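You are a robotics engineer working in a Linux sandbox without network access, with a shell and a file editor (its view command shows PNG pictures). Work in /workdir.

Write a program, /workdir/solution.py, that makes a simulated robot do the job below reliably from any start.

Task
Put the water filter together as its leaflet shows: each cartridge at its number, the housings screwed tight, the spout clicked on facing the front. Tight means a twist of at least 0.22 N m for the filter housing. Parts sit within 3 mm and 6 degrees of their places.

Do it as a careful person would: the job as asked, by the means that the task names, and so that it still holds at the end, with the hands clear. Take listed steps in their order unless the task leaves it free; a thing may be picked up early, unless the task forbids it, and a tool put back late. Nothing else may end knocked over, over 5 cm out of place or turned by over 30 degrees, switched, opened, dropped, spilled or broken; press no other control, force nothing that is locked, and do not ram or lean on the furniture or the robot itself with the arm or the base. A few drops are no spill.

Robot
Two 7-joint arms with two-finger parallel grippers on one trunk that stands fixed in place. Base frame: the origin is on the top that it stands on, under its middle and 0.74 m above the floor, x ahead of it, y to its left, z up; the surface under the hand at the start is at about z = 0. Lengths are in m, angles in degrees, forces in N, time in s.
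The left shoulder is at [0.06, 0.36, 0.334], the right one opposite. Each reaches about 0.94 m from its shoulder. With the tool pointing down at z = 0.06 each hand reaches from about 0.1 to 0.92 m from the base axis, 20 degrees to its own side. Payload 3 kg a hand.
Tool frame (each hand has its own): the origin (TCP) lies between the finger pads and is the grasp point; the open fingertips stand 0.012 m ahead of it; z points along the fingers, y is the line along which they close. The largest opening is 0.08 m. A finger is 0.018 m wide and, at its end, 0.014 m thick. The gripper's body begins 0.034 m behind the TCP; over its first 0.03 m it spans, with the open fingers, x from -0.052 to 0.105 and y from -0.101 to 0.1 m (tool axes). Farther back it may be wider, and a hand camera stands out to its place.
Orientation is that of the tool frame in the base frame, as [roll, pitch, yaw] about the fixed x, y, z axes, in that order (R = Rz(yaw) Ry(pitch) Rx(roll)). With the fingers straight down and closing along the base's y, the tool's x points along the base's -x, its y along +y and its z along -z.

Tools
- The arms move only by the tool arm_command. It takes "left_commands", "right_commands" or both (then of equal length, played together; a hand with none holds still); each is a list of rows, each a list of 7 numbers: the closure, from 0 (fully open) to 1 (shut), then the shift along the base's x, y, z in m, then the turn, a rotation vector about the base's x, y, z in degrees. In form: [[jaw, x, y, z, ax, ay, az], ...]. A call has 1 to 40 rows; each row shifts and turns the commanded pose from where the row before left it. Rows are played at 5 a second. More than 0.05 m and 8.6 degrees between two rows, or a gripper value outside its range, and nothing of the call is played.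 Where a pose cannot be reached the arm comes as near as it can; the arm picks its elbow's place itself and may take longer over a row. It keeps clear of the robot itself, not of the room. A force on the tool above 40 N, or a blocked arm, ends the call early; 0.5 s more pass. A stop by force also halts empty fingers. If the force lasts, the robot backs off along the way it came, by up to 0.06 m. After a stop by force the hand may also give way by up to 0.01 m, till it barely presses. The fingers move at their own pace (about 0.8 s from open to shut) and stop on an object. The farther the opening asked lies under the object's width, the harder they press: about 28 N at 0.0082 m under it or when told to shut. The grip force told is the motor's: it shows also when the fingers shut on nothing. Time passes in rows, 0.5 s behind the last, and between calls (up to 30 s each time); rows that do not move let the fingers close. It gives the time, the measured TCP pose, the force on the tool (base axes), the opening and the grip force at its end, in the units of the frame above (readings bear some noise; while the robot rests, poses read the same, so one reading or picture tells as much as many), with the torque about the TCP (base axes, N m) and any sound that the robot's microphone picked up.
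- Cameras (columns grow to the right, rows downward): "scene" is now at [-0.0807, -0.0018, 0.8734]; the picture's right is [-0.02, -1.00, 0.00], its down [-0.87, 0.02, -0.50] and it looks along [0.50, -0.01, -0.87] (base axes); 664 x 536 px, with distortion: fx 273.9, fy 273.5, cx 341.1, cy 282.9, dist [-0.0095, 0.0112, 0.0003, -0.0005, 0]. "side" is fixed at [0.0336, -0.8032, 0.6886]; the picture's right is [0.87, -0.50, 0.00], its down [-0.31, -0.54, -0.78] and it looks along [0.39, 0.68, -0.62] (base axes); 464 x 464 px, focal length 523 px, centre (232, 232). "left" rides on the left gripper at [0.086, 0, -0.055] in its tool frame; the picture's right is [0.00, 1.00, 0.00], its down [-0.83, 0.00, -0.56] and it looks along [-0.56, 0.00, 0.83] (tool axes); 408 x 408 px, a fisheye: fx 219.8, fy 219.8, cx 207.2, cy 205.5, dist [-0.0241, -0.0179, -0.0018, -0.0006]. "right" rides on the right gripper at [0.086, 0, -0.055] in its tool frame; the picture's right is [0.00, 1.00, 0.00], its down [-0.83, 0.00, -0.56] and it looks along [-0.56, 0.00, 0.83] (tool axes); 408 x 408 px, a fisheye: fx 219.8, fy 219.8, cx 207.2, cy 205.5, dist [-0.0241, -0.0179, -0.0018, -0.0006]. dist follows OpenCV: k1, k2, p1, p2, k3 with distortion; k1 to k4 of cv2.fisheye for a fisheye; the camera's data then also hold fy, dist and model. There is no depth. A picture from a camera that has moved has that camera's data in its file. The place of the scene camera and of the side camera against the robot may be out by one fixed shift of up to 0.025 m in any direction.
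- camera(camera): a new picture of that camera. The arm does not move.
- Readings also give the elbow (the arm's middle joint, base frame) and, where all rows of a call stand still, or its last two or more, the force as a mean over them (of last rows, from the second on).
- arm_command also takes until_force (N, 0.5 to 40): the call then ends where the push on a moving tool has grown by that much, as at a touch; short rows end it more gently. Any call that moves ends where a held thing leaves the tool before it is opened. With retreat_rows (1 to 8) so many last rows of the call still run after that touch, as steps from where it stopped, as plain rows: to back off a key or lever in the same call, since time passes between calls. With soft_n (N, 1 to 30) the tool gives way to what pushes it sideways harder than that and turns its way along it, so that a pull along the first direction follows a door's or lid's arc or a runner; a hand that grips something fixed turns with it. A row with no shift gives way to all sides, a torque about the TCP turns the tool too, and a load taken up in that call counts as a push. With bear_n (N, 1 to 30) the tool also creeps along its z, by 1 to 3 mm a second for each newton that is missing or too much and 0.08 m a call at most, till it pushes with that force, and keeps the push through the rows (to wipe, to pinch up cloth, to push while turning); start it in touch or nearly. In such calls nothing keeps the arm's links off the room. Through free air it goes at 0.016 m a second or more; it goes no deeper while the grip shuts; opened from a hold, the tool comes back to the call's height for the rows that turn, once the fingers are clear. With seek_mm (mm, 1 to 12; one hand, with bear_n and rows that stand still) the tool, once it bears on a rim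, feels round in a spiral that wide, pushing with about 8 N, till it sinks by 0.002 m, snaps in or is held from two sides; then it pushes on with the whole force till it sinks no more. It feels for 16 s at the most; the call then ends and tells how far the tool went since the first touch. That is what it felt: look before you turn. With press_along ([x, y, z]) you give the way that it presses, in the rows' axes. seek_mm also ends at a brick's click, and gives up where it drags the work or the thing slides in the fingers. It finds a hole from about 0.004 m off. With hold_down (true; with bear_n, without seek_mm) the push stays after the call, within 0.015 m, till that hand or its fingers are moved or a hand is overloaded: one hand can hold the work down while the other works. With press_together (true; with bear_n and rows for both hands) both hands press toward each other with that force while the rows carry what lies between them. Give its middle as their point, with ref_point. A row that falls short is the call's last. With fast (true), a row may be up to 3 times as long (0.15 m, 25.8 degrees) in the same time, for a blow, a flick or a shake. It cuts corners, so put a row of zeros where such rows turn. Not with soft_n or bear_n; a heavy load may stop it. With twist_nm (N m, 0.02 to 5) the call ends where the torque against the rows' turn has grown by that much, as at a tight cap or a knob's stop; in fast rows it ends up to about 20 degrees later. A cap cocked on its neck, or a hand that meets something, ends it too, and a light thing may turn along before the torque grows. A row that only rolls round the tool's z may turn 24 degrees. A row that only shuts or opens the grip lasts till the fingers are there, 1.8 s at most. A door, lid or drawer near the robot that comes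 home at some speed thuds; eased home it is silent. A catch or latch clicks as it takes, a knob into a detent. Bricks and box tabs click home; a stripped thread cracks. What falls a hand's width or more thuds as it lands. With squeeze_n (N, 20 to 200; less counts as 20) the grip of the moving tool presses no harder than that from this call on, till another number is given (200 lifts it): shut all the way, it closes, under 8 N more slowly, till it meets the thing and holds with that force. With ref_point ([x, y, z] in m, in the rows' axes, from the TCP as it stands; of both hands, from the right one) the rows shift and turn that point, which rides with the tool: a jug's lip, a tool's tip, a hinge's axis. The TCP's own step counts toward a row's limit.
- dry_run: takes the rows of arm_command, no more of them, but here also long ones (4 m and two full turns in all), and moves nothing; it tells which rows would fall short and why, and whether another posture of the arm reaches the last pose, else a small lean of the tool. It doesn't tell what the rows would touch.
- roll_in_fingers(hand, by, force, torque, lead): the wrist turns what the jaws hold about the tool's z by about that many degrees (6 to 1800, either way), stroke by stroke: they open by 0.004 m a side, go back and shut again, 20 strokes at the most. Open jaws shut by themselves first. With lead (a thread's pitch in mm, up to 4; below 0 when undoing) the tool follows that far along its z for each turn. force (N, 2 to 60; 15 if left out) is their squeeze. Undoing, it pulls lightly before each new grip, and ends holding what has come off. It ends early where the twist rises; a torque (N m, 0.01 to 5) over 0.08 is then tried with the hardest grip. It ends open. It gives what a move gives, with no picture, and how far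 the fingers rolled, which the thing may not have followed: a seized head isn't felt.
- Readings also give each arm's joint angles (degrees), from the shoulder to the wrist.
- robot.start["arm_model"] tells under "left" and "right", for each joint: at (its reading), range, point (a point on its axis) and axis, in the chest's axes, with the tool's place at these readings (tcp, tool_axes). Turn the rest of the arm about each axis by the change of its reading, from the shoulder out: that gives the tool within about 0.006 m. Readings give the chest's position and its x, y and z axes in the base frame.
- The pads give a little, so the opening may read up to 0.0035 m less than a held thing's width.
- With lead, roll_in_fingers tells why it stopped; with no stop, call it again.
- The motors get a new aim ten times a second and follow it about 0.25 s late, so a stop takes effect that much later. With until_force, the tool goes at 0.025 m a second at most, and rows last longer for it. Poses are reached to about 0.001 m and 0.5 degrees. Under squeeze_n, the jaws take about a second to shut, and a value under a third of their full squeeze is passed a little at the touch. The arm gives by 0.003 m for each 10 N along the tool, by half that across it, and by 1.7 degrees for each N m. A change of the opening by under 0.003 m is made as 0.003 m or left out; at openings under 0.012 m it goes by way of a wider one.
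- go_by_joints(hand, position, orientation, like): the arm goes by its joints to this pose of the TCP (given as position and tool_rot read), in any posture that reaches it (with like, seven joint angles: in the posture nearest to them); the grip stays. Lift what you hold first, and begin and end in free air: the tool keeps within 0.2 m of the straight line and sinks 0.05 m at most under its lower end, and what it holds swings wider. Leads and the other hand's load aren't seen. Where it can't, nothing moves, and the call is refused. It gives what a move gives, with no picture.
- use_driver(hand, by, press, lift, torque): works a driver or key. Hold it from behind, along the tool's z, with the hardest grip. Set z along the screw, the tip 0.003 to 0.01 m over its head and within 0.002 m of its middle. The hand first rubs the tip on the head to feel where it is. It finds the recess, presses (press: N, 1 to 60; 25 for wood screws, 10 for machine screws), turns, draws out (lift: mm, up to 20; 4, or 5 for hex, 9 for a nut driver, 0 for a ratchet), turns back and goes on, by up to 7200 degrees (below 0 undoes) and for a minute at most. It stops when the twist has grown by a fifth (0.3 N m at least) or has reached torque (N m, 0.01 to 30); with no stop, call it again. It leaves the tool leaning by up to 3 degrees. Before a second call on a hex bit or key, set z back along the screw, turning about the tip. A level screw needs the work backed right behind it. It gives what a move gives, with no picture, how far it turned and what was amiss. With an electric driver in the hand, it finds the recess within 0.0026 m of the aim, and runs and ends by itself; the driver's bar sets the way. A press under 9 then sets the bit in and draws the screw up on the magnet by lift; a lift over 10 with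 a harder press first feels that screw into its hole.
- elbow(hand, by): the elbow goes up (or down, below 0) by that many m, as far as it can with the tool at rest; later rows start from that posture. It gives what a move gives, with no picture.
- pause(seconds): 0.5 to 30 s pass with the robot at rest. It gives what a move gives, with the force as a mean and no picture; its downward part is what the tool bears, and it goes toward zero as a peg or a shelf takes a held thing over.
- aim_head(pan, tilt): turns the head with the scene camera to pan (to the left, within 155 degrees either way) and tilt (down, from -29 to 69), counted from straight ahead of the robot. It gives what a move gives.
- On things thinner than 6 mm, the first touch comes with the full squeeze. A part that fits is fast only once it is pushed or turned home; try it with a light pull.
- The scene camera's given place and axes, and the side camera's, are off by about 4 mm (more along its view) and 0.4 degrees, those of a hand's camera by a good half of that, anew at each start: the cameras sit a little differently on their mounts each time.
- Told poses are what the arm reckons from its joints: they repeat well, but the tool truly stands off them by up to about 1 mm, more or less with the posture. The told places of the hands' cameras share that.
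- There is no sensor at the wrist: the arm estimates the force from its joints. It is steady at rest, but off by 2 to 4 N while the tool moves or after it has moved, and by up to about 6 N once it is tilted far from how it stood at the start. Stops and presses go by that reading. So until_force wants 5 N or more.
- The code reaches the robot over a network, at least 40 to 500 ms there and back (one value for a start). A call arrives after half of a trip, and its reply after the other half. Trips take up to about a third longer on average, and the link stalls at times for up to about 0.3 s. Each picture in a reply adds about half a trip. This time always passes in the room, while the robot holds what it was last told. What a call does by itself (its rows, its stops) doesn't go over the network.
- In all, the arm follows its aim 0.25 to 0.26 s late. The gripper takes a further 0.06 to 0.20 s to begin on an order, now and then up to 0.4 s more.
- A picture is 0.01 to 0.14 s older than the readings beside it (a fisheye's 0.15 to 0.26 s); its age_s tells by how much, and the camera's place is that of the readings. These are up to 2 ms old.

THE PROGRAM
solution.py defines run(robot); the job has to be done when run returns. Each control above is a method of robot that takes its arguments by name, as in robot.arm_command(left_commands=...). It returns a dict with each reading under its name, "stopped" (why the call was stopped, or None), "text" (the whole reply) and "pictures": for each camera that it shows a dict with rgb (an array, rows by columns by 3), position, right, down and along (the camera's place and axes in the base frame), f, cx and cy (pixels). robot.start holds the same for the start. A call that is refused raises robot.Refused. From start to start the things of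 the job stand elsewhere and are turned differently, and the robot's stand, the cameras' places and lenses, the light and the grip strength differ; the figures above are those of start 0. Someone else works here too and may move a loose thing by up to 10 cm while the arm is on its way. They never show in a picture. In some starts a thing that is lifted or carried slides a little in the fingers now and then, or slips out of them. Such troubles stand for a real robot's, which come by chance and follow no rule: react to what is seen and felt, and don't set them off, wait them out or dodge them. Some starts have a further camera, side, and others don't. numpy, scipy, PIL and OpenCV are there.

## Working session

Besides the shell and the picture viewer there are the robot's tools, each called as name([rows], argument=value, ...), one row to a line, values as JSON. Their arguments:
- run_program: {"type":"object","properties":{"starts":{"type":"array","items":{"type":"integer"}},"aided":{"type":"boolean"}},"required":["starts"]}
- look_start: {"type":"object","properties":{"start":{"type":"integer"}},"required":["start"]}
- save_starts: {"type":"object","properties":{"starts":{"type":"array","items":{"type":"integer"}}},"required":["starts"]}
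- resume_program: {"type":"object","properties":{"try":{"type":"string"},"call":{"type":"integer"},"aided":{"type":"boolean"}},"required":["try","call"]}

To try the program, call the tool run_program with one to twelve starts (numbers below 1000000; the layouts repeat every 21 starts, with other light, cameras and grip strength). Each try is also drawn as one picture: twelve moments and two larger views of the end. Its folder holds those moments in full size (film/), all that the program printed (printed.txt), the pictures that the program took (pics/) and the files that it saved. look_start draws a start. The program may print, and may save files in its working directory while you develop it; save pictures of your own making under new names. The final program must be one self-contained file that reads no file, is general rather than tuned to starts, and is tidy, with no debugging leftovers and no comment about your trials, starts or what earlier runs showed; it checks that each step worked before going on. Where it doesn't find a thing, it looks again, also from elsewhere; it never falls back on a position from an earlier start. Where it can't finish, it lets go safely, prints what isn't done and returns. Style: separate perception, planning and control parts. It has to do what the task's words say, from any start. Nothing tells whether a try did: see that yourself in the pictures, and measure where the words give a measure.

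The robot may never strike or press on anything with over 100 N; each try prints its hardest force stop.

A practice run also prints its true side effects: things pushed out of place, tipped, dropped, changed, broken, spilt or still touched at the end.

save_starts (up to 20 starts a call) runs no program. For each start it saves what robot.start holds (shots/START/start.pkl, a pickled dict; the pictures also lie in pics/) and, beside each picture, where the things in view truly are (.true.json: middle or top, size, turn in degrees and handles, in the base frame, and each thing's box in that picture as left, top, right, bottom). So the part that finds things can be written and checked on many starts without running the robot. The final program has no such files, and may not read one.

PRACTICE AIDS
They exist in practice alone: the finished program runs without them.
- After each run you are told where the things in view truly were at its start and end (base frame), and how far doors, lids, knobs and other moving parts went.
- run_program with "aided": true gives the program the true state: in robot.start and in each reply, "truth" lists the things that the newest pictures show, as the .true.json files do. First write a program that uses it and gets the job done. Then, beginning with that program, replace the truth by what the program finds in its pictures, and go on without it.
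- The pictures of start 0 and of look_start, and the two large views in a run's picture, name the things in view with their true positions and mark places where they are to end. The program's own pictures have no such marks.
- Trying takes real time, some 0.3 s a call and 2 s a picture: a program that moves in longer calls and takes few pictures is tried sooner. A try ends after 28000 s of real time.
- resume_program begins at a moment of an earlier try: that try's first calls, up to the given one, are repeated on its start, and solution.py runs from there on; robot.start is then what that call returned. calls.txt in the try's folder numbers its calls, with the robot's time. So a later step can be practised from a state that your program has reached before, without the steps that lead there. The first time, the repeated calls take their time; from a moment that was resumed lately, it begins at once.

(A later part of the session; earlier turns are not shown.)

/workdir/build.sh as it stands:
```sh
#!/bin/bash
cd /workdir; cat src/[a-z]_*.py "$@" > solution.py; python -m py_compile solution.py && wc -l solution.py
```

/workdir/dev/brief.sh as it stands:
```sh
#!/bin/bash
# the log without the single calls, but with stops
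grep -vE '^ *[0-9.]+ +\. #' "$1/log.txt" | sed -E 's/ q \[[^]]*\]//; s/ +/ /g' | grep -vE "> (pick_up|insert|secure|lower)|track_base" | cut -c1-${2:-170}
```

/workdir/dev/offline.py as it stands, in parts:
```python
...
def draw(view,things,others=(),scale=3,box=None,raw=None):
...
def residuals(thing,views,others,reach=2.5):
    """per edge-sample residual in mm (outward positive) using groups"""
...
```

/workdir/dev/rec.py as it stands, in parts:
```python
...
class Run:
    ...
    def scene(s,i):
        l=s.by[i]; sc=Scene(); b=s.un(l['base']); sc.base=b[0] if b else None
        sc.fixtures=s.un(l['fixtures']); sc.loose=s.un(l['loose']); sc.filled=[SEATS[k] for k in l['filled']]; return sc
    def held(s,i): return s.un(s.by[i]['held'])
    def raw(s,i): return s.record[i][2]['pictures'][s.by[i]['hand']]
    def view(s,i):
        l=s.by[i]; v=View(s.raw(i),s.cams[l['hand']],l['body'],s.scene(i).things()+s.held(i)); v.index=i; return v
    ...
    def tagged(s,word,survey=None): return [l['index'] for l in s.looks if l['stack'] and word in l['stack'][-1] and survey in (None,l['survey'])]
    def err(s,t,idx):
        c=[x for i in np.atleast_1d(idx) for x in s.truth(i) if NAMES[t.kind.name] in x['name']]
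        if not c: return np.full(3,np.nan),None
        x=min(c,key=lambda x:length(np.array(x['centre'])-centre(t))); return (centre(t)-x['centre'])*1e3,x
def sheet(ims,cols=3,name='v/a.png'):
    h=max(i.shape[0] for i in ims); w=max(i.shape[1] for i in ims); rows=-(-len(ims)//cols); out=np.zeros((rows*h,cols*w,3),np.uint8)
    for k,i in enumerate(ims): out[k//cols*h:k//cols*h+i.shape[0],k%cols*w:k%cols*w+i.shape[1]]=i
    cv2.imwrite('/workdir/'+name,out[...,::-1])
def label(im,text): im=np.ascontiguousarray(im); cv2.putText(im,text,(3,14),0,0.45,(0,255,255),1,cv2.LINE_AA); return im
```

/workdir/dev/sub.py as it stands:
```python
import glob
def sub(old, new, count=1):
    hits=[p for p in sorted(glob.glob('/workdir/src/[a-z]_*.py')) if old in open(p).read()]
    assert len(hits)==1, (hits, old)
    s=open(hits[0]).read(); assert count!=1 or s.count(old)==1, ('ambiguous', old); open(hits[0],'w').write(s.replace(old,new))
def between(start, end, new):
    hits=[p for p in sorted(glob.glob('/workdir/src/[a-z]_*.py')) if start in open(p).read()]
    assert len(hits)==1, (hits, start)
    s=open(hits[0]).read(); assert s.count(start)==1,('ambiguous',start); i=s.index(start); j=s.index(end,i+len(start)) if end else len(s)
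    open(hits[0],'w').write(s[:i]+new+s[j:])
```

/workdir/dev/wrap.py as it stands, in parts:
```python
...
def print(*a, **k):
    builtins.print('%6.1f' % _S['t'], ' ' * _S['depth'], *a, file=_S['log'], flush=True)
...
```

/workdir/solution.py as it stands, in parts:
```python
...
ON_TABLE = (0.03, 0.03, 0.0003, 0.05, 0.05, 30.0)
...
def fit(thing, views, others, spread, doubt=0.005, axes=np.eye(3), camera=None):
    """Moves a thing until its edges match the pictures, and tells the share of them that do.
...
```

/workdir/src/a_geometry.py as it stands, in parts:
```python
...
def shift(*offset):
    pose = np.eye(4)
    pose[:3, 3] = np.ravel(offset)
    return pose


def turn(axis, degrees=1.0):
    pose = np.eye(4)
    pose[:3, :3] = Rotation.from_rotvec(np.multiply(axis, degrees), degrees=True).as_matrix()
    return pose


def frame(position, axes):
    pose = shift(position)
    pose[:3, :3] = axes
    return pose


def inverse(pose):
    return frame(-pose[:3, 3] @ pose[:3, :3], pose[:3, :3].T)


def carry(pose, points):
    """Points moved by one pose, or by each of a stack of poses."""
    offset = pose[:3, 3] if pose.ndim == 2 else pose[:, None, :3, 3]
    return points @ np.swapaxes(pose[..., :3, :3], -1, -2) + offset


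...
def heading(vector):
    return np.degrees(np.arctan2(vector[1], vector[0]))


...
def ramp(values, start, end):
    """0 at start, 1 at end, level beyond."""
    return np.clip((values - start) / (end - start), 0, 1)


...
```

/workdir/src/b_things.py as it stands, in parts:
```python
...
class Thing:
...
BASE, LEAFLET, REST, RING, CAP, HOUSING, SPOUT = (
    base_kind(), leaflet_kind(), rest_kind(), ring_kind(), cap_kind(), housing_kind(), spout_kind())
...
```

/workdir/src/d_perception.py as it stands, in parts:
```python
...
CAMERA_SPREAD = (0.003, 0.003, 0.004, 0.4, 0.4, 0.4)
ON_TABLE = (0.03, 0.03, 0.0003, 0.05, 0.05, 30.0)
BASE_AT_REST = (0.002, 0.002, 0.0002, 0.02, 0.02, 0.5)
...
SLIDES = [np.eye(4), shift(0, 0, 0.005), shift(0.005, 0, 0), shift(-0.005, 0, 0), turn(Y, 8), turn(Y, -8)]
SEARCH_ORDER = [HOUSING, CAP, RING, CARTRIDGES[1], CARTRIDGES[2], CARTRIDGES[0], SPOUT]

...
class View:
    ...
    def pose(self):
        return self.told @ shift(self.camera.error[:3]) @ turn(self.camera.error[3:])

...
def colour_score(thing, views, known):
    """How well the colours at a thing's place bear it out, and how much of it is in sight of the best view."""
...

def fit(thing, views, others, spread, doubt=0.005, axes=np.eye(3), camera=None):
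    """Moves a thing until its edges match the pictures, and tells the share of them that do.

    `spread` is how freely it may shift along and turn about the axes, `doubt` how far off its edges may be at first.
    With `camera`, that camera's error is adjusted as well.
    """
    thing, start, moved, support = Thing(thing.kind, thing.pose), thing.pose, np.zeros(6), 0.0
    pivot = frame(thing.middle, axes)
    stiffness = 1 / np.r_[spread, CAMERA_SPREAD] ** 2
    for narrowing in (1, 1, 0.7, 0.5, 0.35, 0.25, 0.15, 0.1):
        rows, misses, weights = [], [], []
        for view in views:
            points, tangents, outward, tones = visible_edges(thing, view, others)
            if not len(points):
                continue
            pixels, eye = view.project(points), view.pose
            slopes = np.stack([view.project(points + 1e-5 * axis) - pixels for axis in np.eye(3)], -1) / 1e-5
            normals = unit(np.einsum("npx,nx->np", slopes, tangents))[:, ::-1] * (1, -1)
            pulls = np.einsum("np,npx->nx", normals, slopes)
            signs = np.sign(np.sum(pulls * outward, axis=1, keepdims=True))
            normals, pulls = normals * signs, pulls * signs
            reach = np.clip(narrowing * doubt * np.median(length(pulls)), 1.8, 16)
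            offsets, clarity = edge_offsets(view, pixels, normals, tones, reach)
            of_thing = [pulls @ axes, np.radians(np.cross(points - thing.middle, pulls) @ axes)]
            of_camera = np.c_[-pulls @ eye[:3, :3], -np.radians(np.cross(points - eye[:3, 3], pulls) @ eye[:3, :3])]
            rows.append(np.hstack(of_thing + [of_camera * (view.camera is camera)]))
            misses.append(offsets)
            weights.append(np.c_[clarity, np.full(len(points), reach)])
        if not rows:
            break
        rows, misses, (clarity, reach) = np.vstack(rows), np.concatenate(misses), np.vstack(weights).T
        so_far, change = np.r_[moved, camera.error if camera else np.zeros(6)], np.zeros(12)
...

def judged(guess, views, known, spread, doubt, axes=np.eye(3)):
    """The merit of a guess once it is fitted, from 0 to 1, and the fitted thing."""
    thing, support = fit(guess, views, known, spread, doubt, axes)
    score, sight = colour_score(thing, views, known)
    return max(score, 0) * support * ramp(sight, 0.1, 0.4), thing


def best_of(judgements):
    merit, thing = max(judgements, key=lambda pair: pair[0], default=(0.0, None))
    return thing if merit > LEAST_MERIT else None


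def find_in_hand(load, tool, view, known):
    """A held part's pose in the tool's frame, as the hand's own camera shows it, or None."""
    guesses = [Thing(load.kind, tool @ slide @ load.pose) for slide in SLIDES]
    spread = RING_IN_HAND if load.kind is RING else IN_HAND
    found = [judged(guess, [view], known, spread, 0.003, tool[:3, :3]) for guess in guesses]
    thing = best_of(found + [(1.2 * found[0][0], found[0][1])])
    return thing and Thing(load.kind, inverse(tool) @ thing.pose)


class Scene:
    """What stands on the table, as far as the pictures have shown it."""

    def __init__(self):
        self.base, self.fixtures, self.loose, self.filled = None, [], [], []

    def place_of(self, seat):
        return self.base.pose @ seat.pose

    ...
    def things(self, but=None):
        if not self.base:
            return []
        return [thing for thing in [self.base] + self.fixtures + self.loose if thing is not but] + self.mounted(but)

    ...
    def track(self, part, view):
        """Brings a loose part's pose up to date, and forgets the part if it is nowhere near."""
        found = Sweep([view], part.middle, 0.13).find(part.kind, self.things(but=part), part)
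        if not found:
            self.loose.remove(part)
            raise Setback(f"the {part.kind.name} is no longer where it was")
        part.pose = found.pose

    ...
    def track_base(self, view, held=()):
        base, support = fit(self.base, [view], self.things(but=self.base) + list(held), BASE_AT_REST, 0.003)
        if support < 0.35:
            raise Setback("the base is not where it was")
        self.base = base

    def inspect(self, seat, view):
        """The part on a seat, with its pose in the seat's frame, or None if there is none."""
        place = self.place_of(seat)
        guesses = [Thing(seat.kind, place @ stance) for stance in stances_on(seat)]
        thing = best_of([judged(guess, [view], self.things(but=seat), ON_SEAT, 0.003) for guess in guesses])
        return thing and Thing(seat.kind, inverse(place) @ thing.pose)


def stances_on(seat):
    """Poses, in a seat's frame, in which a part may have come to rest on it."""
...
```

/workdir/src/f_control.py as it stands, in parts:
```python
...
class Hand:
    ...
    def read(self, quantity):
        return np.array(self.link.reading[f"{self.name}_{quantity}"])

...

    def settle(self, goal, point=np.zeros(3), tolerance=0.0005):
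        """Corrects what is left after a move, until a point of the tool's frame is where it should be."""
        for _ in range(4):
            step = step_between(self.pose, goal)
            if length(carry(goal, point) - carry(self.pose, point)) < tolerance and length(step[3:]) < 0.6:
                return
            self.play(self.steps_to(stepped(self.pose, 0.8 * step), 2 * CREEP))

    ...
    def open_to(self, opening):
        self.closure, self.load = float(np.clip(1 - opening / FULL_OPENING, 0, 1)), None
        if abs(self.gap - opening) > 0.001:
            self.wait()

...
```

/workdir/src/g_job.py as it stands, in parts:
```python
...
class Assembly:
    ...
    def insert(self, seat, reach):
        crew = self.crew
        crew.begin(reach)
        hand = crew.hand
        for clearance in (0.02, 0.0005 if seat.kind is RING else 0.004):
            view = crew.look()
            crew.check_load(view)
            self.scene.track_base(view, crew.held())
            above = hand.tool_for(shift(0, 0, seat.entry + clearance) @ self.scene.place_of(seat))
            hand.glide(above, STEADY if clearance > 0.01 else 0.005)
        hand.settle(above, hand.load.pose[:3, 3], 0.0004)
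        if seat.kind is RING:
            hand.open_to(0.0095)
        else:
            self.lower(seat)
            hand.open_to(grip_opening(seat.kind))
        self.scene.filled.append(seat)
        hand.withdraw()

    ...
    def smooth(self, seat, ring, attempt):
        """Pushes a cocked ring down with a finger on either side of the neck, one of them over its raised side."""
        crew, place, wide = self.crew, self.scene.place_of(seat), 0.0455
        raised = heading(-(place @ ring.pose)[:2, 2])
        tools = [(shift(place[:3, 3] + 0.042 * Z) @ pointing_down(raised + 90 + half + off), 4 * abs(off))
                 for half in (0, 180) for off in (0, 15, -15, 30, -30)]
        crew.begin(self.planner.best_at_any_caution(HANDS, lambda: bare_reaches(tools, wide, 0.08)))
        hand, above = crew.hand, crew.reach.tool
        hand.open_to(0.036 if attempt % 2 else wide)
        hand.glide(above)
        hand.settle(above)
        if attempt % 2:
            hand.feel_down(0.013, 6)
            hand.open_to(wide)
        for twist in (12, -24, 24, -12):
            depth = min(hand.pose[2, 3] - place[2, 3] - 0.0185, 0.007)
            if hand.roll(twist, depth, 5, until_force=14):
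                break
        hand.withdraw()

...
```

```bash
cd /workdir && cat > /tmp/p.py <<'EOF'
exec(open('/workdir/dev/sub.py').read())
sub('''def fit(thing, views, others, spread, doubt=0.005, axes=np.eye(3), camera=None):''','''def fit(thing, views, others, spread, doubt=0.005, pivot=None, camera=None):''')
sub('''    `spread` is how freely it may shift along and turn about the axes, `doubt` how far off its edges may be at first.
''','''    `spread` is how freely it may shift along and turn about the pivot's axes, `doubt` how far off it may be at first.
''')
sub('''    pivot = frame(thing.middle, axes)
    stiffness = 1''','''    pivot = shift(thing.middle) if pivot is None else pivot
    axes, stiffness = pivot[:3, :3], 1''')
sub("np.radians(np.cross(points - thing.middle, pulls) @ axes)]","np.radians(np.cross(points - carry(pivot, moved[:3]), pulls) @ axes)]")
between('def judged(','def best_of(','''def judged(guess, views, known, spread, doubt, pivot=None):
    """The merit of a guess once it is fitted, from 0 to 1, and the fitted thing.

    Away from the bare table a grey thing has no colour to go by, so there its edges count twice.
    """
    thing, support = fit(guess, views, known, spread, doubt, pivot)
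    if spread is not ON_TABLE and thing.kind.colours[0][0] in PALE:
        return support ** 2, thing
    score, sight = colour_score(thing, views, known)
    return max(score, 0) * support * ramp(sight, 0.1, 0.4), thing


''')
between('def find_in_hand(','class Scene','''def find_in_hand(load, tool, view, known):
    """A held part's pose in the tool's frame, as the hand's own camera shows it, or None."""
    if load.kind is RING:
        slides, spread, pivot = RING_SLIDES, RING_IN_HAND, tool @ shift(load.middle * (1, 0, 1))
    else:
        slides, spread, pivot = SLIDES, IN_HAND, tool
    found = [judged(Thing(load.kind, pivot @ slide @ inverse(pivot) @ tool @ load.pose), [view], known, spread, 0.003, pivot)
             for slide in slides]
    thing = best_of(found + [(1.2 * found[0][0], found[0][1])])
    return thing and Thing(load.kind, inverse(tool) @ thing.pose)


''')
between('ON_TABLE = ','SEARCH_ORDER','''ON_TABLE = (0.03, 0.03, 1e-5, 1e-3, 1e-3, 30.0)
BASE_AT_REST = (0.002, 0.002, 1e-5, 1e-3, 1e-3, 0.5)
ON_SEAT = (0.0007, 0.0007, 0.005, 5.0, 5.0, 10.0)
IN_HAND = (0.002, 0.0003, 0.002, 0.3, 2.0, 1.0)
RING_IN_HAND = (0.002, 0.0004, 1e-5, 4.0, 4.0, 4.0)
SLIDES = [np.eye(4), shift(0, 0, 0.005), shift(0.005, 0, 0), shift(-0.005, 0, 0), turn(Y, 8), turn(Y, -8)]
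RING_SLIDES = [np.eye(4), shift(0.005, 0, 0), shift(-0.005, 0, 0), turn(Y, 12), turn(Y, -12), turn(X, 12), turn(X, -12)]
''')
EOF
python /tmp/p.py; cat > /tmp/t.py <<'EOF'
exec(open('/workdir/dev/rec.py').read())
R=Run('runs/021_start0'); ims=[]
np.set_printoptions(precision=1)
load=None
for l in R.looks:
    i=l['index']
    if not l['held']: load=None; continue
    v=R.view(i); sc=R.scene(i); tool=l['tool']; h=R.held(i)[0]
    load=load or Thing(h.kind,inverse(tool)@h.pose); before=load.middle*1e3
    f=find_in_hand(load,tool,v,sc.things()); load=f or load; t=Thing(h.kind,tool@load.pose)
    m=judged(t,[v],sc.things(),IN_HAND,0.003,tool)[0]
    r=residuals(t,[v],sc.things())
    print(i,h.kind.name,before,'->',load.middle*1e3,np.degrees(load.pose[:2,2]),'merit %.2f'%m,R.err(t,i)[0],'edge bias %.2f mm'%np.average(r[:,0],weights=r[:,1]))
    if i in (69,74,179,181): ims.append(label(draw(v,[t,sc.base],sc.things(),3,(t.middle,95),R.raw(i)['rgb']),str(i)))
for i in (119,192):
    v=R.view(i); sc=R.scene(i); s=sc.filled[-1]; p=sc.inspect(s,v); print(i,s.name,p and ((p.middle-p.kind.middle)*1e3,p.lean))
    t=Thing(s.kind,sc.place_of(s)@(p.pose if p else np.eye(4))); print([round(float(judged(Thing(s.kind,sc.place_of(s)@g),[v],sc.things(but=s),ON_SEAT,0.003)[0]),2) for g in stances_on(s)])
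    ims.append(label(draw(v,[t],sc.things(but=s),3,(t.middle,95),R.raw(i)['rgb']),str(i)))
sheet(ims,3)
EOF
OPENBLAS_NUM_THREADS=1 timeout 300 python /tmp/t.py
```

```text
45 ring [ -0.  -23.5  11. ] -> [  1.1 -23.5  11. ] [1.6 0.5] merit 0.77 [-1.4  0.3  0.2] edge bias -0.26 mm
48 ring [  1.1 -23.5  11. ] -> [  1.9 -23.1  11.6] [ 2.7 -0.9] merit 0.61 [-1.6  1.1  0. ] edge bias -0.29 mm
50 ring [  1.9 -23.1  11.6] -> [  0.6 -23.3  11. ] [1.5 0.5] merit 0.70 [-0.5  0.3  0.1] edge bias -0.31 mm
69 ring [ 0.3 23.5 10.6] -> [ 1.3 23.1 10.8] [0.9 0.5] merit 0.47 [-1.2  1.3 -0.2] edge bias -0.27 mm
72 ring [ 1.3 23.1 10.8] -> [ 0.7 22.7 10.9] [0.8 0.6] merit 0.69 [0.3 1.3 0.2] edge bias -0.24 mm
74 ring [ 0.7 22.7 10.9] -> [ 1.  22.5 10.5] [ 0.1 -0.3] merit 0.76 [-0.   1.7  0.3] edge bias -0.24 mm
136 ring [ -0.2 -23.5   9.9] -> [  0.3 -23.5  10.2] [ 1.5 -0.5] merit 0.77 [-0.   0.6  0.3] edge bias -0.19 mm
140 ring [  0.3 -23.5  10.2] -> [  1.  -23.4   9.9] [1.5 0.2] merit 0.77 [-0.1  1.5 -0.2] edge bias -0.16 mm
142 ring [  1.  -23.4   9.9] -> [  1.1 -23.5  10. ] [0.1 0. ] merit 0.68 [-0.9  1.8 -0.3] edge bias -0.31 mm
176 cartridge 1 [-8.   0.  33.1] -> [-7.8 -0.5 32.6] [15.1  0.2] merit 0.46 [-1.3  1.2  0.6] edge bias 0.05 mm
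179 cartridge 1 [-7.8 -0.5 32.6] -> [-7.9  0.1 32.8] [15.3  0.2] merit 0.37 [-0.7  0.3 -0.1] edge bias 0.11 mm
181 cartridge 1 [-7.9  0.1 32.8] -> [-7.8 -0.8 32.2] [15.2  0.4] merit 0.35 [-0.6  1.2  0.3] edge bias 0.09 mm
119 ring 2 (array([ 0.1,  0.1, -0.6]), np.float64(2.883551032872692))
[0.77, 0.73, 0.6, 0.6, 0.67, 0.71, 0.69, 0.73, 0.61, 0.61]
192 cartridge 1 (array([-0.1, -0.1, -0.9]), np.float64(0.8227582406552586))
[0.34, 0.33, 0.32, 0.25, 0.17, 0.14]
```

View /workdir/v/a.png

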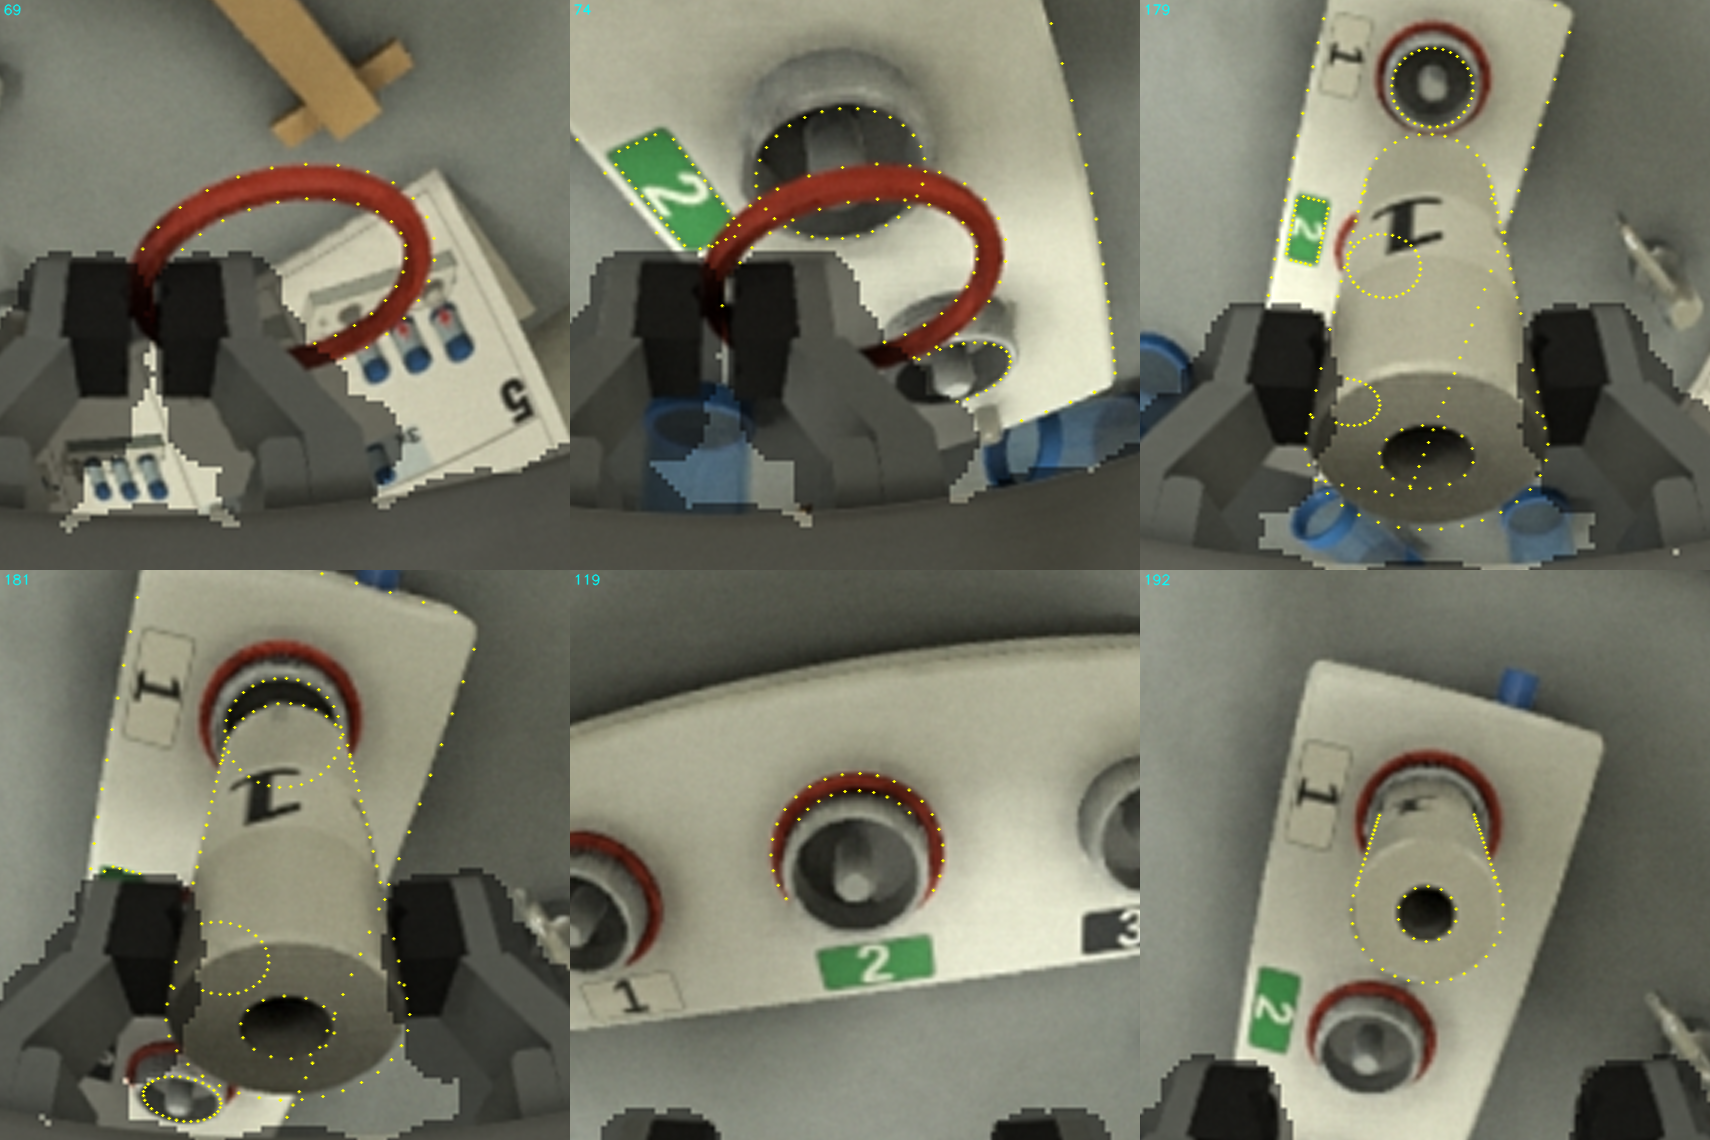

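```bash
cd /workdir && cat > /tmp/p.py <<'EOF'
exec(open('/workdir/dev/sub.py').read())
sub('''    def settle(self, goal, point=np.zeros(3), tolerance=0.0005):
        """Corrects what is left after a move, until a point of the tool's frame is where it should be."""
        for _ in range(4):
''','''    def settle(self, goal, point=np.zeros(3), tolerance=0.0008, tries=4):
        """Corrects what is left after a move, until a point of the tool's frame is where it should be."""
        for _ in range(tries):
''')
sub("hand.settle(above, hand.load.pose[:3, 3], 0.0004)","hand.settle(above, hand.load.pose[:3, 3], 0.0005, tries=12)")
sub('''        hand.open_to(0.036 if attempt % 2 else wide)
''','''        caught = ring.lean > 14 and attempt != 2
        hand.open_to(0.036 if caught else wide)
''')
sub("        if attempt % 2:\n","        if caught:\n")
sub('''        """Pushes a cocked ring down with a finger on either side of the neck, one of them over its raised side."""''',
'''        """Pushes a cocked ring down with a finger on either side of the neck, one of them over its raised side.

        Where that side is caught on the neck's rim, the finger first wipes it outward.
        """''')
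sub("RING_IN_HAND = (0.002, 0.0004, 1e-5, 4.0, 4.0, 4.0)","RING_IN_HAND = (0.002, 0.0001, 1e-5, 4.0, 4.0, 0.1)")
EOF
python /tmp/p.py; ./build.sh dev/wrap.py
```

```text
1988 solution.py
```

run_program(starts=[0,1,5], aided=true)

```text
start 0: the program ran to its end; ended at 1039 s after 559 calls; force stops 0; side effects: none; picture: runs/023_start0/film.png
truly, at the start (base frame, m): sealing ring middle [0.368, 0.168, 0.021], turned -93.0 degrees; sediment cartridge middle [0.362, 0.303, 0.048], turned -61.0 degrees; end cap middle [0.375, -0.506, 0.007], turned 13.0 degrees; sealing ring middle [0.44, 0.164, 0.021], turned -93.0 degrees; carbon cartridge middle [0.291, 0.143, 0.048], turned -48.0 degrees; end cap middle [0.478, -0.432, 0.007], turned 24.0 degrees; sealing ring middle [0.512, 0.159, 0.021], turned -93.0 degrees; block cartridge middle [0.492, 0.348, 0.048], turned 77.0 degrees; end cap middle [0.236, -0.396, 0.007], turned -145.0 degrees; filter housing middle [0.242, -0.228, 0.052], turned -92.0 degrees; filter housing middle [0.409, -0.342, 0.026], turned -133.0 degrees; filter housing middle [0.53, -0.291, 0.052], turned -93.0 degrees; filter spout middle [0.506, -0.053, 0.031], turned -126.0 degrees; filter leaflet middle [0.695, -0.046, 0.133], turned -92.0 degrees; seal rest middle [0.44, 0.164, 0.009], turned -93.0 degrees; water filter base middle [0.37, -0.093, 0.03], turned -90.0 degrees
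truly, at the end (base frame, m): sealing ring middle [0.37, -0.078, 0.046], turned -75.0 degrees; sediment cartridge middle [0.362, 0.303, 0.048], turned -61.0 degrees; end cap middle [0.375, -0.506, 0.007], turned 13.0 degrees; sealing ring middle [0.37, -0.079, 0.041], turned -170.0 degrees; carbon cartridge middle [0.291, 0.143, 0.048], turned -48.0 degrees; end cap middle [0.478, -0.432, 0.007], turned 24.0 degrees; sealing ring middle [0.37, 0.012, 0.041], turned -126.0 degrees; block cartridge middle [0.492, 0.348, 0.048], turned 77.0 degrees; end cap middle [0.236, -0.396, 0.007], turned -145.0 degrees; filter housing middle [0.179, -0.078, 0.052], turned -124.0 degrees; filter housing middle [0.409, -0.342, 0.026], turned -133.0 degrees; filter housing middle [0.53, -0.291, 0.052], turned -93.0 degrees; filter spout middle [0.506, -0.053, 0.031], turned -126.0 degrees; seal rest middle [0.44, 0.164, 0.009], turned -94.0 degrees

start 1: the program ran to its end; ended at 452 s after 265 calls; force stops 0; side effects: none; picture: runs/023_start1/film.png
truly, at the start (base frame, m): sealing ring middle [0.305, 0.334, 0.021], turned -90.0 degrees; sediment cartridge middle [0.482, 0.476, 0.048], turned 4.0 degrees; end cap middle [0.392, -0.191, 0.007], turned -169.0 degrees; sealing ring middle [0.377, 0.334, 0.021], turned -90.0 degrees; carbon cartridge middle [0.221, 0.409, 0.048], turned -56.0 degrees; end cap middle [0.205, -0.322, 0.007], turned -39.0 degrees; sealing ring middle [0.449, 0.333, 0.021], turned -90.0 degrees; block cartridge middle [0.328, 0.419, 0.048], turned -41.0 degrees; end cap middle [0.532, -0.186, 0.007], turned 53.0 degrees; filter housing middle [0.191, -0.11, 0.026], turned -18.0 degrees; filter housing middle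 [0.315, -0.122, 0.052], turned -59.0 degrees; filter housing middle [0.562, -0.051, 0.052], turned -45.0 degrees; filter spout middle [0.452, 0.036, 0.01], turned -83.0 degrees; filter leaflet middle [0.638, 0.23, 0.133], turned -87.0 degrees; water filter base middle [0.32, 0.107, 0.03], turned -90.0 degrees; seal rest middle [0.377, 0.334, 0.009], turned -90.0 degrees
truly, at the end (base frame, m): sealing ring middle [0.319, 0.032, 0.041], turned -64.0 degrees; sediment cartridge middle [0.32, 0.212, 0.086], turned -27.0 degrees; end cap middle [0.392, -0.191, 0.007], turned -169.0 degrees; sealing ring middle [0.321, 0.122, 0.041], turned -82.0 degrees; carbon cartridge middle [0.32, 0.122, 0.086], turned -131.0 degrees; end cap middle [0.205, -0.322, 0.007], turned -39.0 degrees; sealing ring middle [0.32, 0.213, 0.041], turned 0.0 degrees; block cartridge middle [0.328, 0.419, 0.048], turned -41.0 degrees; end cap middle [0.532, -0.186, 0.007], turned 53.0 degrees; filter housing middle [0.191, -0.11, 0.026], turned -18.0 degrees; filter housing middle [0.315, -0.122, 0.052], turned -59.0 degrees; filter housing middle [0.562, -0.051, 0.052], turned -45.0 degrees; filter spout middle [0.452, 0.036, 0.01], turned -83.0 degrees; seal rest middle [0.377, 0.334, 0.009], turned -90.0 degrees; filter leaflet middle [0.638, 0.23, 0.133], turned -87.0 degrees

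start 5: the program ran to its end; ended at 432 s after 242 calls; force stops 0; side effects: none; picture: runs/023_start5/film.png
truly, at the start (base frame, m): sealing ring middle [0.327, 0.199, 0.021], turned -91.0 degrees; sediment cartridge middle [0.413, 0.285, 0.048], turned -106.0 degrees; end cap middle [0.241, -0.348, 0.007], turned 11.0 degrees; sealing ring middle [0.399, 0.198, 0.021], turned -91.0 degrees; carbon cartridge middle [0.236, 0.307, 0.048], turned 165.0 degrees; end cap middle [0.187, -0.227, 0.007], turned 93.0 degrees; sealing ring middle [0.471, 0.197, 0.021], turned -91.0 degrees; block cartridge middle [0.332, 0.479, 0.048], turned 36.0 degrees; end cap middle [0.218, -0.506, 0.007], turned 27.0 degrees; filter housing middle [0.299, -0.277, 0.052], turned -105.0 degrees; filter housing middle [0.387, -0.263, 0.052], turned -87.0 degrees; filter housing middle [0.518, -0.205, 0.026], turned 15.0 degrees; filter spout middle [0.485, -0.11, 0.031], turned -143.0 degrees; filter leaflet middle [0.641, 0.067, 0.133], turned -91.0 degrees; seal rest middle [0.399, 0.198, 0.009], turned -91.0 degrees
truly, at the end (base frame, m): sealing ring middle [0.321, -0.118, 0.041], turned -95.0 degrees; sediment cartridge middle [0.321, 0.062, 0.086], turned -151.0 degrees; end cap middle [0.241, -0.348, 0.007], turned 11.0 degrees; sealing ring middle [0.321, -0.028, 0.041], turned -62.0 degrees; carbon cartridge middle [0.32, -0.028, 0.086], turned 180.0 degrees; end cap middle [0.187, -0.227, 0.007], turned 93.0 degrees; sealing ring middle [0.32, 0.062, 0.041], turned -123.0 degrees; block cartridge middle [0.332, 0.479, 0.048], turned 36.0 degrees; end cap middle [0.218, -0.506, 0.007], turned 27.0 degrees; filter housing middle [0.299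, -0.277, 0.052], turned -105.0 degrees; filter housing middle [0.387, -0.263, 0.052], turned -87.0 degrees; filter housing middle [0.518, -0.205, 0.026], turned 15.0 degrees; filter spout middle [0.485, -0.11, 0.031], turned -143.0 degrees; seal rest middle [0.399, 0.198, 0.009], turned -91.0 degrees
```

```bash
cd /workdir && dev/brief.sh runs/023_start0 150 | grep -vE "check_load|= track " | sed -n 18,110p; echo; dev/brief.sh runs/023_start1 150 | tail -28
```

```text
 cartridge 2 at [290.1 143.9 47.5] lean 0.0 | err [-0.9 0.9 -0.5] true tilt 0
 cartridge 3 at [493.5 346. 47.5] lean 0.0 | err [ 1.5 -2. -0.5] true tilt 0
 cartridge 1 at [360.3 303.1 47.5] lean 0.0 | err [-1.7 0.1 -0.5] true tilt 0
 spout at [505.2 -53.1 31.5] lean 0.0 yaw -36.2 | err [-0.8 -0.1 0.5] true tilt 0 yaw -36.0 (20.4s)
 33.2 = next_pick <left [527.2 176.2 30.5] tilt -0 yaw -45 cost 268> (3.1s)
 79.1 = next_place <left [392.9 16.7 77.5] tilt 1 yaw -75 cost 166> True (0.1s)
 91.3 = inspect off [-0.1 -0. 1.3] ring at [368.8 12.3 41.8] lean 1.4 | err [-1.2 0.3 0.8] true tilt 0 (0.2s)
 91.3 > complete ring 2
 91.3 = next_pick <left [422.6 147.3 30.5] tilt 0 yaw -45 cost 242> (2.7s)
 111.3 = next_place <left [348.4 -66.5 76.8] tilt 1 yaw -120 cost 188> True (0.1s)
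 131.4 = inspect off [-1.2 -0.1 9.3] ring at [367.9 -77.8 49.8] lean 18.0 | err [-1.1 0.2 -0.2] true tilt 19 (0.2s)
 131.4 > smooth ring 2
 142.7 = inspect off [-0.8 0.2 9.7] ring at [368.2 -77.6 50.2] lean 15.8 | err [-0.8 0.4 0.2] true tilt 17 (0.2s)
 142.7 > smooth ring 2
 155.1 = inspect off [-0.7 -0.4 8.8] ring at [368. -78.3 49.3] lean 11.6 | err [-1. -0.3 -0.7] true tilt 16 (0.2s)
 155.1 > smooth ring 2
 166.8 = inspect off [-0. -0.3 2. ] ring at [369. -77.6 42.5] lean 0.3 | err [-1. 1.4 1.5] true tilt 0 (0.2s)
 166.8 > smooth ring 2
 178.7 ring 2: the part does not go home
 178.7 > recover 
 178.7 = next_pick <left [387.6 156.9 30.5] tilt 0 yaw -120 cost 255> (2.7s)
 201.6 = next_place <left [391.8 -83. 77. ] tilt 1 yaw -105 cost 201> True (0.1s)
 218.1 = inspect None (0.2s)
 218.1 ring 2: the part is not on its seat
 218.1 > recover 
 218.1 > survey 
 235.9 = find_parts 
 base at [369.7 -94.3 30. ] lean 0.0 yaw -0.1 | err [-0.3 -1.3 0. ] true tilt 0 yaw 0.0
 leaflet at [602.2 -44. 132.5] lean 0.0 yaw -2.7 | err [-92.8 2. -0.5] true tilt 0 yaw -2.0
 rest at [437.1 163.6 9. ] lean 0.0 yaw -3.5 | err [-2.9 -0.4 0. ] true tilt 0 yaw -4.0
 housing at [ 530.7 -293.8 52. ] lean 0.0 | err [ 0.7 -2.8 -0. ] true tilt 0
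 housing at [ 408.2 -344.5 26. ] lean 90.0 | err [-0.8 -2.5 0. ] true tilt 90
 housing at [ 241.6 -229.1 52. ] lean 0.0 | err [-0.4 -1.1 -0. ] true tilt 0
 cap at [ 374.3 -506.1 7. ] lean 0.0 | err [-0.7 -0.1 -0. ] true tilt 0
 cap at [ 476. -433.2 7. ] lean 0.0 | err [-2. -1.2 -0. ] true tilt 0
 cap at [ 236.3 -396.2 7. ] lean 0.0 | err [ 0.3 -0.2 -0. ] true tilt 0
 ring at [370.2 -79.7 40.5] lean 0.0 | err [ 0.2 -0.7 -0.5] true tilt 0
 cartridge 2 at [289.6 142.4 47.5] lean 0.0 | err [-1.4 -0.6 -0.5] true tilt 0
 cartridge 3 at [489.7 346.9 47.5] lean 0.0 | err [-2.3 -1.1 -0.5] true tilt 0
 cartridge 1 at [359.6 302.2 47.5] lean 0.0 | err [-2.4 -0.8 -0.5] true tilt 0
 spout at [504.5 -53.5 31.5] lean 0.0 yaw -36.4 | err [-1.5 -0.5 0.5] true tilt 0 yaw -36.0 (9.3s)
 235.9 = next_pick <right [524.2 -68. 52. ] tilt 0 yaw 99 cost 192> (9.1s)
 263.1 ring 2: the spout has moved
 263.1 > recover 
 265.2 > survey 
 279.2 = find_parts 
 base at [369.9 -93.6 30. ] lean 0.0 yaw -0.2 | err [-0.1 -0.6 0. ] true tilt 0 yaw 0.0
 leaflet at [598.6 -44.8 132.5] lean 0.0 yaw -2.2 | err [-96.4 1.2 -0.5] true tilt 0 yaw -2.0
 rest at [438.2 164.3 9. ] lean 0.0 yaw -4.0 | err [-1.8 0.3 0. ] true tilt 0 yaw -4.0
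 housing at [ 529.4 -292.1 52. ] lean 0.0 | err [-0.6 -1.1 -0. ] true tilt 0
 housing at [ 241.1 -229.2 52. ] lean 0.0 | err [-0.9 -1.2 -0. ] true tilt 0
 housing at [ 408.4 -343.1 26. ] lean 90.0 | err [-0.6 -1.1 -0. ] true tilt 90
 cap at [ 476.8 -433.9 7. ] lean 0.0 | err [-1.2 -1.9 -0. ] true tilt 0
 cap at [ 233.7 -396.7 7. ] lean 0.0 | err [-2.3 -0.7 -0. ] true tilt 0
 cap at [ 373. -508.5 7. ] lean 0.0 | err [-2. -2.5 0. ] true tilt 0
 ring at [368.8 -78.9 40.5] lean 0.0 | err [-1.2 0.1 -0.5] true tilt 0
 cartridge 2 at [290.8 144. 47.5] lean 0.0 | err [-0.2 1. -0.5] true tilt 0
 cartridge 3 at [489.9 347.8 47.5] lean 0.0 | err [-2.1 -0.2 -0.5] true tilt 0
 cartridge 1 at [360.1 302.9 47.5] lean 0.0 | err [-1.9 -0.1 -0.5] true tilt 0
 spout at [506.2 -53.9 31.5] lean 0.0 yaw -34.4 | err [ 0.2 -0.9 0.5] true tilt 0 yaw -36.0 (9.3s)
 279.2 = next_pick <right [526.4 -67.8 52. ] tilt -0 yaw 101 cost 202> (8.6s)
 304.4 ring 2: the spout has moved
 304.4 > recover 
 306.5 = next_pick <left [ 241.5 -228.5 90.9] tilt -15 yaw -120 cost 164> (8.9s)
 332.4 = next_place <left [182.8 -79.6 90.6] tilt -16 yaw -166 cost 82> False (0.1s)
 332.4 > set_down <left [182.8 -79.6 90.6] tilt -16 yaw -166 cost 82>
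 343.8 = next_pick <left [181. -80.9 91. ] tilt 0 yaw -165 cost 77> (8.3s)
 364.2 = next_place <left [179.2 -80.8 90.1] tilt -0 yaw -135 cost 82> False (0.1s)
 364.2 > set_down <left [179.2 -80.8 90.1] tilt -0 yaw -135 cost 82>
 375.3 = next_pick <left [179.4 -80.4 91. ] tilt 0 yaw -135 cost 72> (8.5s)
 396.1 = next_place <left [180.4 -80. 91.3] tilt -0 yaw -150 cost 81> False (0.1s)
 396.1 > set_down <left [180.4 -80. 91.3] tilt -0 yaw -150 cost 81>
 406.6 = next_pick <left [180.1 -80.5 91. ] tilt 0 yaw -150 cost 70> (8.6s)
 427.5 = next_place <left [181. -79.8 90. ] tilt -0 yaw -165 cost 82> False (0.1s)
 427.5 > set_down <left [181. -79.8 90. ] tilt -0 yaw -165 cost 82>
 437.7 = next_pick <left [180.5 -80.2 91. ] tilt 0 yaw -165 cost 76> (8.4s)
 459.1 = next_place <left [180.8 -79.8 90.7] tilt -1 yaw -135 cost 80> False (0.1s)
 459.1 > set_down <left [180.8 -79.8 90.7] tilt -1 yaw -135 cost 80>
 469.9 ring 2: the part could not be got into a grip that serves
 469.9 > recover 
 469.9 = next_pick <left [181.2 -79.2 91. ] tilt 0 yaw -75 cost 80> (8.7s)
 491.3 = next_place <left [180.1 -79.6 90.5] tilt -0 yaw -75 cost 70> False (0.1s)
 491.3 > set_down <left [180.1 -79.6 90.5] tilt -0 yaw -75 cost 70>
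 501.7 = next_pick <left [180.6 -81.4 91. ] tilt 0 yaw -75 cost 69> (8.5s)
 524.1 = next_place <left [179.9 -78.8 91.1] tilt -1 yaw -75 cost 87> False (0.1s)
 524.1 > set_down <left [179.9 -78.8 91.1] tilt -1 yaw -75 cost 87>
 535.1 = next_pick <left [180.5 -80.8 91. ] tilt 0 yaw -75 cost 64> (8.8s)
 556.2 = next_place <left [180.3 -80.5 90.5] tilt -0 yaw -75 cost 76> False (0.1s)
 556.2 > set_down <left [180.3 -80.5 90.5] tilt -0 yaw -75 cost 76>
 566.6 = next_pick <left [179.8 -81.2 91. ] tilt 0 yaw -75 cost 78> (9.1s)
 588.7 = next_place <left [180.4 -80.3 90.8] tilt -0 yaw -75 cost 124> False (0.1s)
 588.7 > set_down <left [180.4 -80.3 90.8] tilt -0 yaw -75 cost 124>
 588.7 !! refused go_by_joints it found no way there; nothing moved

 housing at [ 190.2 -109.6 26. ] lean 90.0 | err [-0.8 0.4 -0. ] true tilt 90
 housing at [562. -51.1 52. ] lean 0.0 | err [-0. -0.1 -0. ] true tilt 0
 housing at [ 315.1 -121.2 52. ] lean 0.0 | err [ 0.1 0.8 -0. ] true tilt 0
 cap at [ 531.1 -187.2 7. ] lean 0.0 | err [-0.9 -1.2 -0. ] true tilt 0
 cap at [ 391. -190.5 7. ] lean 0.0 | err [-1. 0.5 -0. ] true tilt 0
 cap at [ 203. -321.3 7. ] lean 0.0 | err [-2. 0.7 -0. ] true tilt 0
 cartridge 3 at [328.1 419.6 47.5] lean 0.0 | err [ 0.1 0.6 -0.5] true tilt 0
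 spout at [450.9 36.1 12.8] lean 94.0 yaw 128.3 | err [-1.1 0.1 2.8] true tilt 95 yaw 7.0 (7.7s)
 420.4 cartridge 2: no cartridge 2 is within reach
 420.4 > recover 
 420.4 > survey 
 442.0 = find_parts 
 base at [319.1 106.9 30. ] lean 0.0 yaw 0.0 | err [-0.9 -0.1 0. ] true tilt 0 yaw 0.0
 leaflet at [542.8 224.3 132.5] lean 0.0 yaw 2.9 | err [-95.2 -5.7 -0.5] true tilt 0 yaw 3.0
 rest at [376.4 335. 9. ] lean 0.0 yaw -0.3 | err [-0.6 1. -0. ] true tilt 0 yaw 0.0
 housing at [ 191.3 -109.3 26. ] lean 90.0 | err [0.3 0.7 0. ] true tilt 90
 housing at [ 313.8 -121.5 52. ] lean 0.0 | err [-1.2 0.5 -0. ] true tilt 0
 housing at [561.6 -51.6 52. ] lean 0.0 | err [-0.4 -0.6 -0. ] true tilt 0
 cap at [ 391. -190.8 7. ] lean 0.0 | err [-1. 0.2 -0. ] true tilt 0
 cap at [ 531.3 -186.7 7. ] lean 0.0 | err [-0.7 -0.7 -0. ] true tilt 0
 cap at [ 204.3 -320.7 7. ] lean 0.0 | err [-0.7 1.3 -0. ] true tilt 0
 cartridge 3 at [327.8 418.3 47.5] lean 0.0 | err [-0.2 -0.7 -0.5] true tilt 0
 spout at [446.2 42.1 12.8] lean 94.0 yaw 127.0 | err [-5.8 6.1 2.8] true tilt 95 yaw 7.0 (7.4s)
 442.0 cartridge 2: no cartridge 2 is within reach
 442.0 > recover 
 442.0 Stopped: cartridge 2 could not be fitted
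 442.0 > finish 
 451.7 Not done: cartridge 2, cartridge 3, cap 1, cap 2, cap 3, housing 1, housing 2, housing 3, spout
```

```bash
cd /workdir && for n in 1 5; do dev/brief.sh runs/023_start$n 130 | grep -E "inspect|smooth|: |complete" | head -24; done; cat > /tmp/t.py <<'EOF'
exec(open('/workdir/dev/rec.py').read())
np.set_printoptions(precision=1)
ims=[]
for n in (1,5):
    R=Run('runs/023_start%d'%n)
    for i in R.tagged('secure cartridge')[:2]:
        v=R.view(i); sc=R.scene(i); s=sc.filled[-1]; sc.track_base(v)
        js=[judged(Thing(s.kind,sc.place_of(s)@g),[v],sc.things(but=s),ON_SEAT,0.003) for g in stances_on(s)]
        t=max(js,key=lambda j:j[0])[1]
        print(n,i,s.name,[round(float(j[0]),2) for j in js],colour_score(t,[v],sc.things(but=s)),R.err(t,i)[0])
        ims.append(label(draw(v,[t],sc.things(but=s),3,(t.middle,70),R.raw(i)['rgb']),str(i)))
R=Run('runs/023_start0')
for i in R.tagged('pick_up spout')[:4]:
    v=R.view(i); sc=R.scene(i); p=[t for t in sc.loose if t.kind is SPOUT][0]; b=Thing(SPOUT,p.pose.copy()); sc.track(p,v); print(i,R.err(b,i)[0],R.err(p,i)[0],heading(b.pose[:2,0]),heading(p.pose[:2,0]),p.lean)
    ims.append(label(draw(v,[p],sc.things(but=p),3,(p.middle,70),R.raw(i)['rgb']),str(i)))
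sheet(ims,4)
EOF
OPENBLAS_NUM_THREADS=1 timeout 300 python /tmp/t.py
```

```text
 2.6 > complete ring 1
 89.3 = inspect off [ 0.3 -0.6 7.5] ring at [320.6 211.3 48.1] lean 20.5 | err [ 0.6 0.3 -1.9] true tilt 21 (0.2s)
 89.3 > smooth ring 1
 112.4 = inspect off [0.3 0.8 0.3] ring at [320.4 212.4 40.8] lean 2.2 | err [ 0.4 -0.6 -0.2] true tilt 0 (0.2s)
 112.4 > complete ring 2
 147.1 = inspect off [-0.1 0. 7.5] ring at [319.1 122.1 48. ] lean 19.1 | err [ 0.1 -0.9 -2. ] true tilt 16 (0.2s)
 147.1 > smooth ring 2
 163.9 = inspect off [ 0.3 -0.1 1.6] ring at [319.8 121.6 42.1] lean 1.0 | err [-1.2 -0.4 1.1] true tilt 0 (0.2s)
 163.9 > complete ring 3
 195.4 = inspect off [-0.5 -0. 0.6] ring at [318.4 31.9 41.1] lean 1.3 | err [-0.6 -0.1 0.1] true tilt 0 (0.2s)
 195.4 > complete cartridge 1
 228.0 = inspect off [ 0.1 0.2 -1.6] cartridge 1 at [318.7 213.1 83.9] lean 2.8 | err [-1.3 1.1 -2.1] true tilt 0 (0.1s)
 228.0 > complete cartridge 2
 263.7 = inspect None (0.2s)
 263.7 cartridge 2: the part is not on its seat
 278.9 cartridge 2: no cartridge 2 is within reach
 298.8 cartridge 2: no cartridge 2 is within reach
 320.3 cartridge 2: no cartridge 2 is within reach
 338.1 cartridge 2: no cartridge 2 is within reach
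 361.1 cartridge 2: no cartridge 2 is within reach
 382.7 cartridge 2: no cartridge 2 is within reach
 404.1 cartridge 2: no cartridge 2 is within reach
 420.4 cartridge 2: no cartridge 2 is within reach
 442.0 cartridge 2: no cartridge 2 is within reach
 2.5 > complete ring 1
 85.4 = inspect off [-0.3 -0.1 0.2] ring at [319.9 61.9 40.7] lean 2.5 | err [-0.1 -0.1 -0.3] true tilt 0 (0.2s)
 85.4 > complete ring 2
 117.6 = inspect off [0.6 0. 0.8] ring at [320.5 -28.1 41.3] lean 2.3 | err [-0.5 -0.1 0.3] true tilt 0 (0.2s)
 117.6 > complete ring 3
 150.5 = inspect off [-0.4 -0.1 6.4] ring at [ 320. -118.2 46.9] lean 16.8 | err [-0. -1.2 -2.1] true tilt 15 (0.2s)
 150.5 > smooth ring 3
 168.1 = inspect off [ 0.3 0.1 -0.4] ring at [ 320. -117.8 40.1] lean 2.8 | err [-1. 0.2 -0.9] true tilt 0 (0.2s)
 168.1 > complete cartridge 1
 203.4 = inspect off [ 0.5 0.1 -0.8] cartridge 1 at [320.4 63.1 84.7] lean 2.3 | err [-0.6 1.1 -1.3] true tilt 0 (0.1s)
 203.4 > complete cartridge 2
 249.8 = inspect None (0.2s)
 249.8 cartridge 2: the part is not on its seat
 264.4 cartridge 2: no cartridge 2 is within reach
 283.9 cartridge 2: no cartridge 2 is within reach
 304.4 cartridge 2: no cartridge 2 is within reach
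 321.6 cartridge 2: no cartridge 2 is within reach
 342.9 cartridge 2: no cartridge 2 is within reach
 363.5 cartridge 2: no cartridge 2 is within reach
 383.7 cartridge 2: no cartridge 2 is within reach
 401.0 cartridge 2: no cartridge 2 is within reach
 422.6 cartridge 2: no cartridge 2 is within reach
 422.6 Stopped: cartridge 2 could not be fitted
 432.2 Not done: cartridge 2, cartridge 3, cap 1, cap 2, cap 3, housing 1, housing 2, housing 3, spout
1 151 cartridge 1 [0.33, 0.31, 0.31, 0.3, 0.22, 0.17] (np.float32(0.0), np.float64(0.0)) [-1.3  1.1 -2.1]
1 177 cartridge 2 [0.0, 0.0, 0.0, 0.0, 0.0, 0.0] (np.float32(0.0), np.float64(0.0)) [-1.3  1.3 -2.9]
5 131 cartridge 1 [0.49, 0.49, 0.26, 0.27, 0.28, 0.28] (np.float32(0.0), np.float64(0.0)) [-0.6  1.1 -1.3]
5 154 cartridge 2 [0.0, 0.0, 0.0, 0.0, 0.0, 0.0] (np.float32(0.0), np.float64(0.0)) [ 0.6 -0.7 -5.6]
165 [-1.5 -0.5  0.5] [ 1.2 -1.7  0.5] -36.43227933621707 -38.58115974870298 0.00011459347208369784
167 [ 1.2 -1.7  0.5] [-36.   43.2 -18.2] -38.58115974870298 140.98080927669503 94.00000005104997
181 [ 0.2 -0.9  0.5] [ 1.  -1.7  0.5] -34.43652281411314 -37.53783177859507 0.00011459347208369784
183 [ 1.  -1.7  0.5] [-41.3  38.  -18.2] -37.53783177859507 149.33867548625338 94.00000001008856
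```

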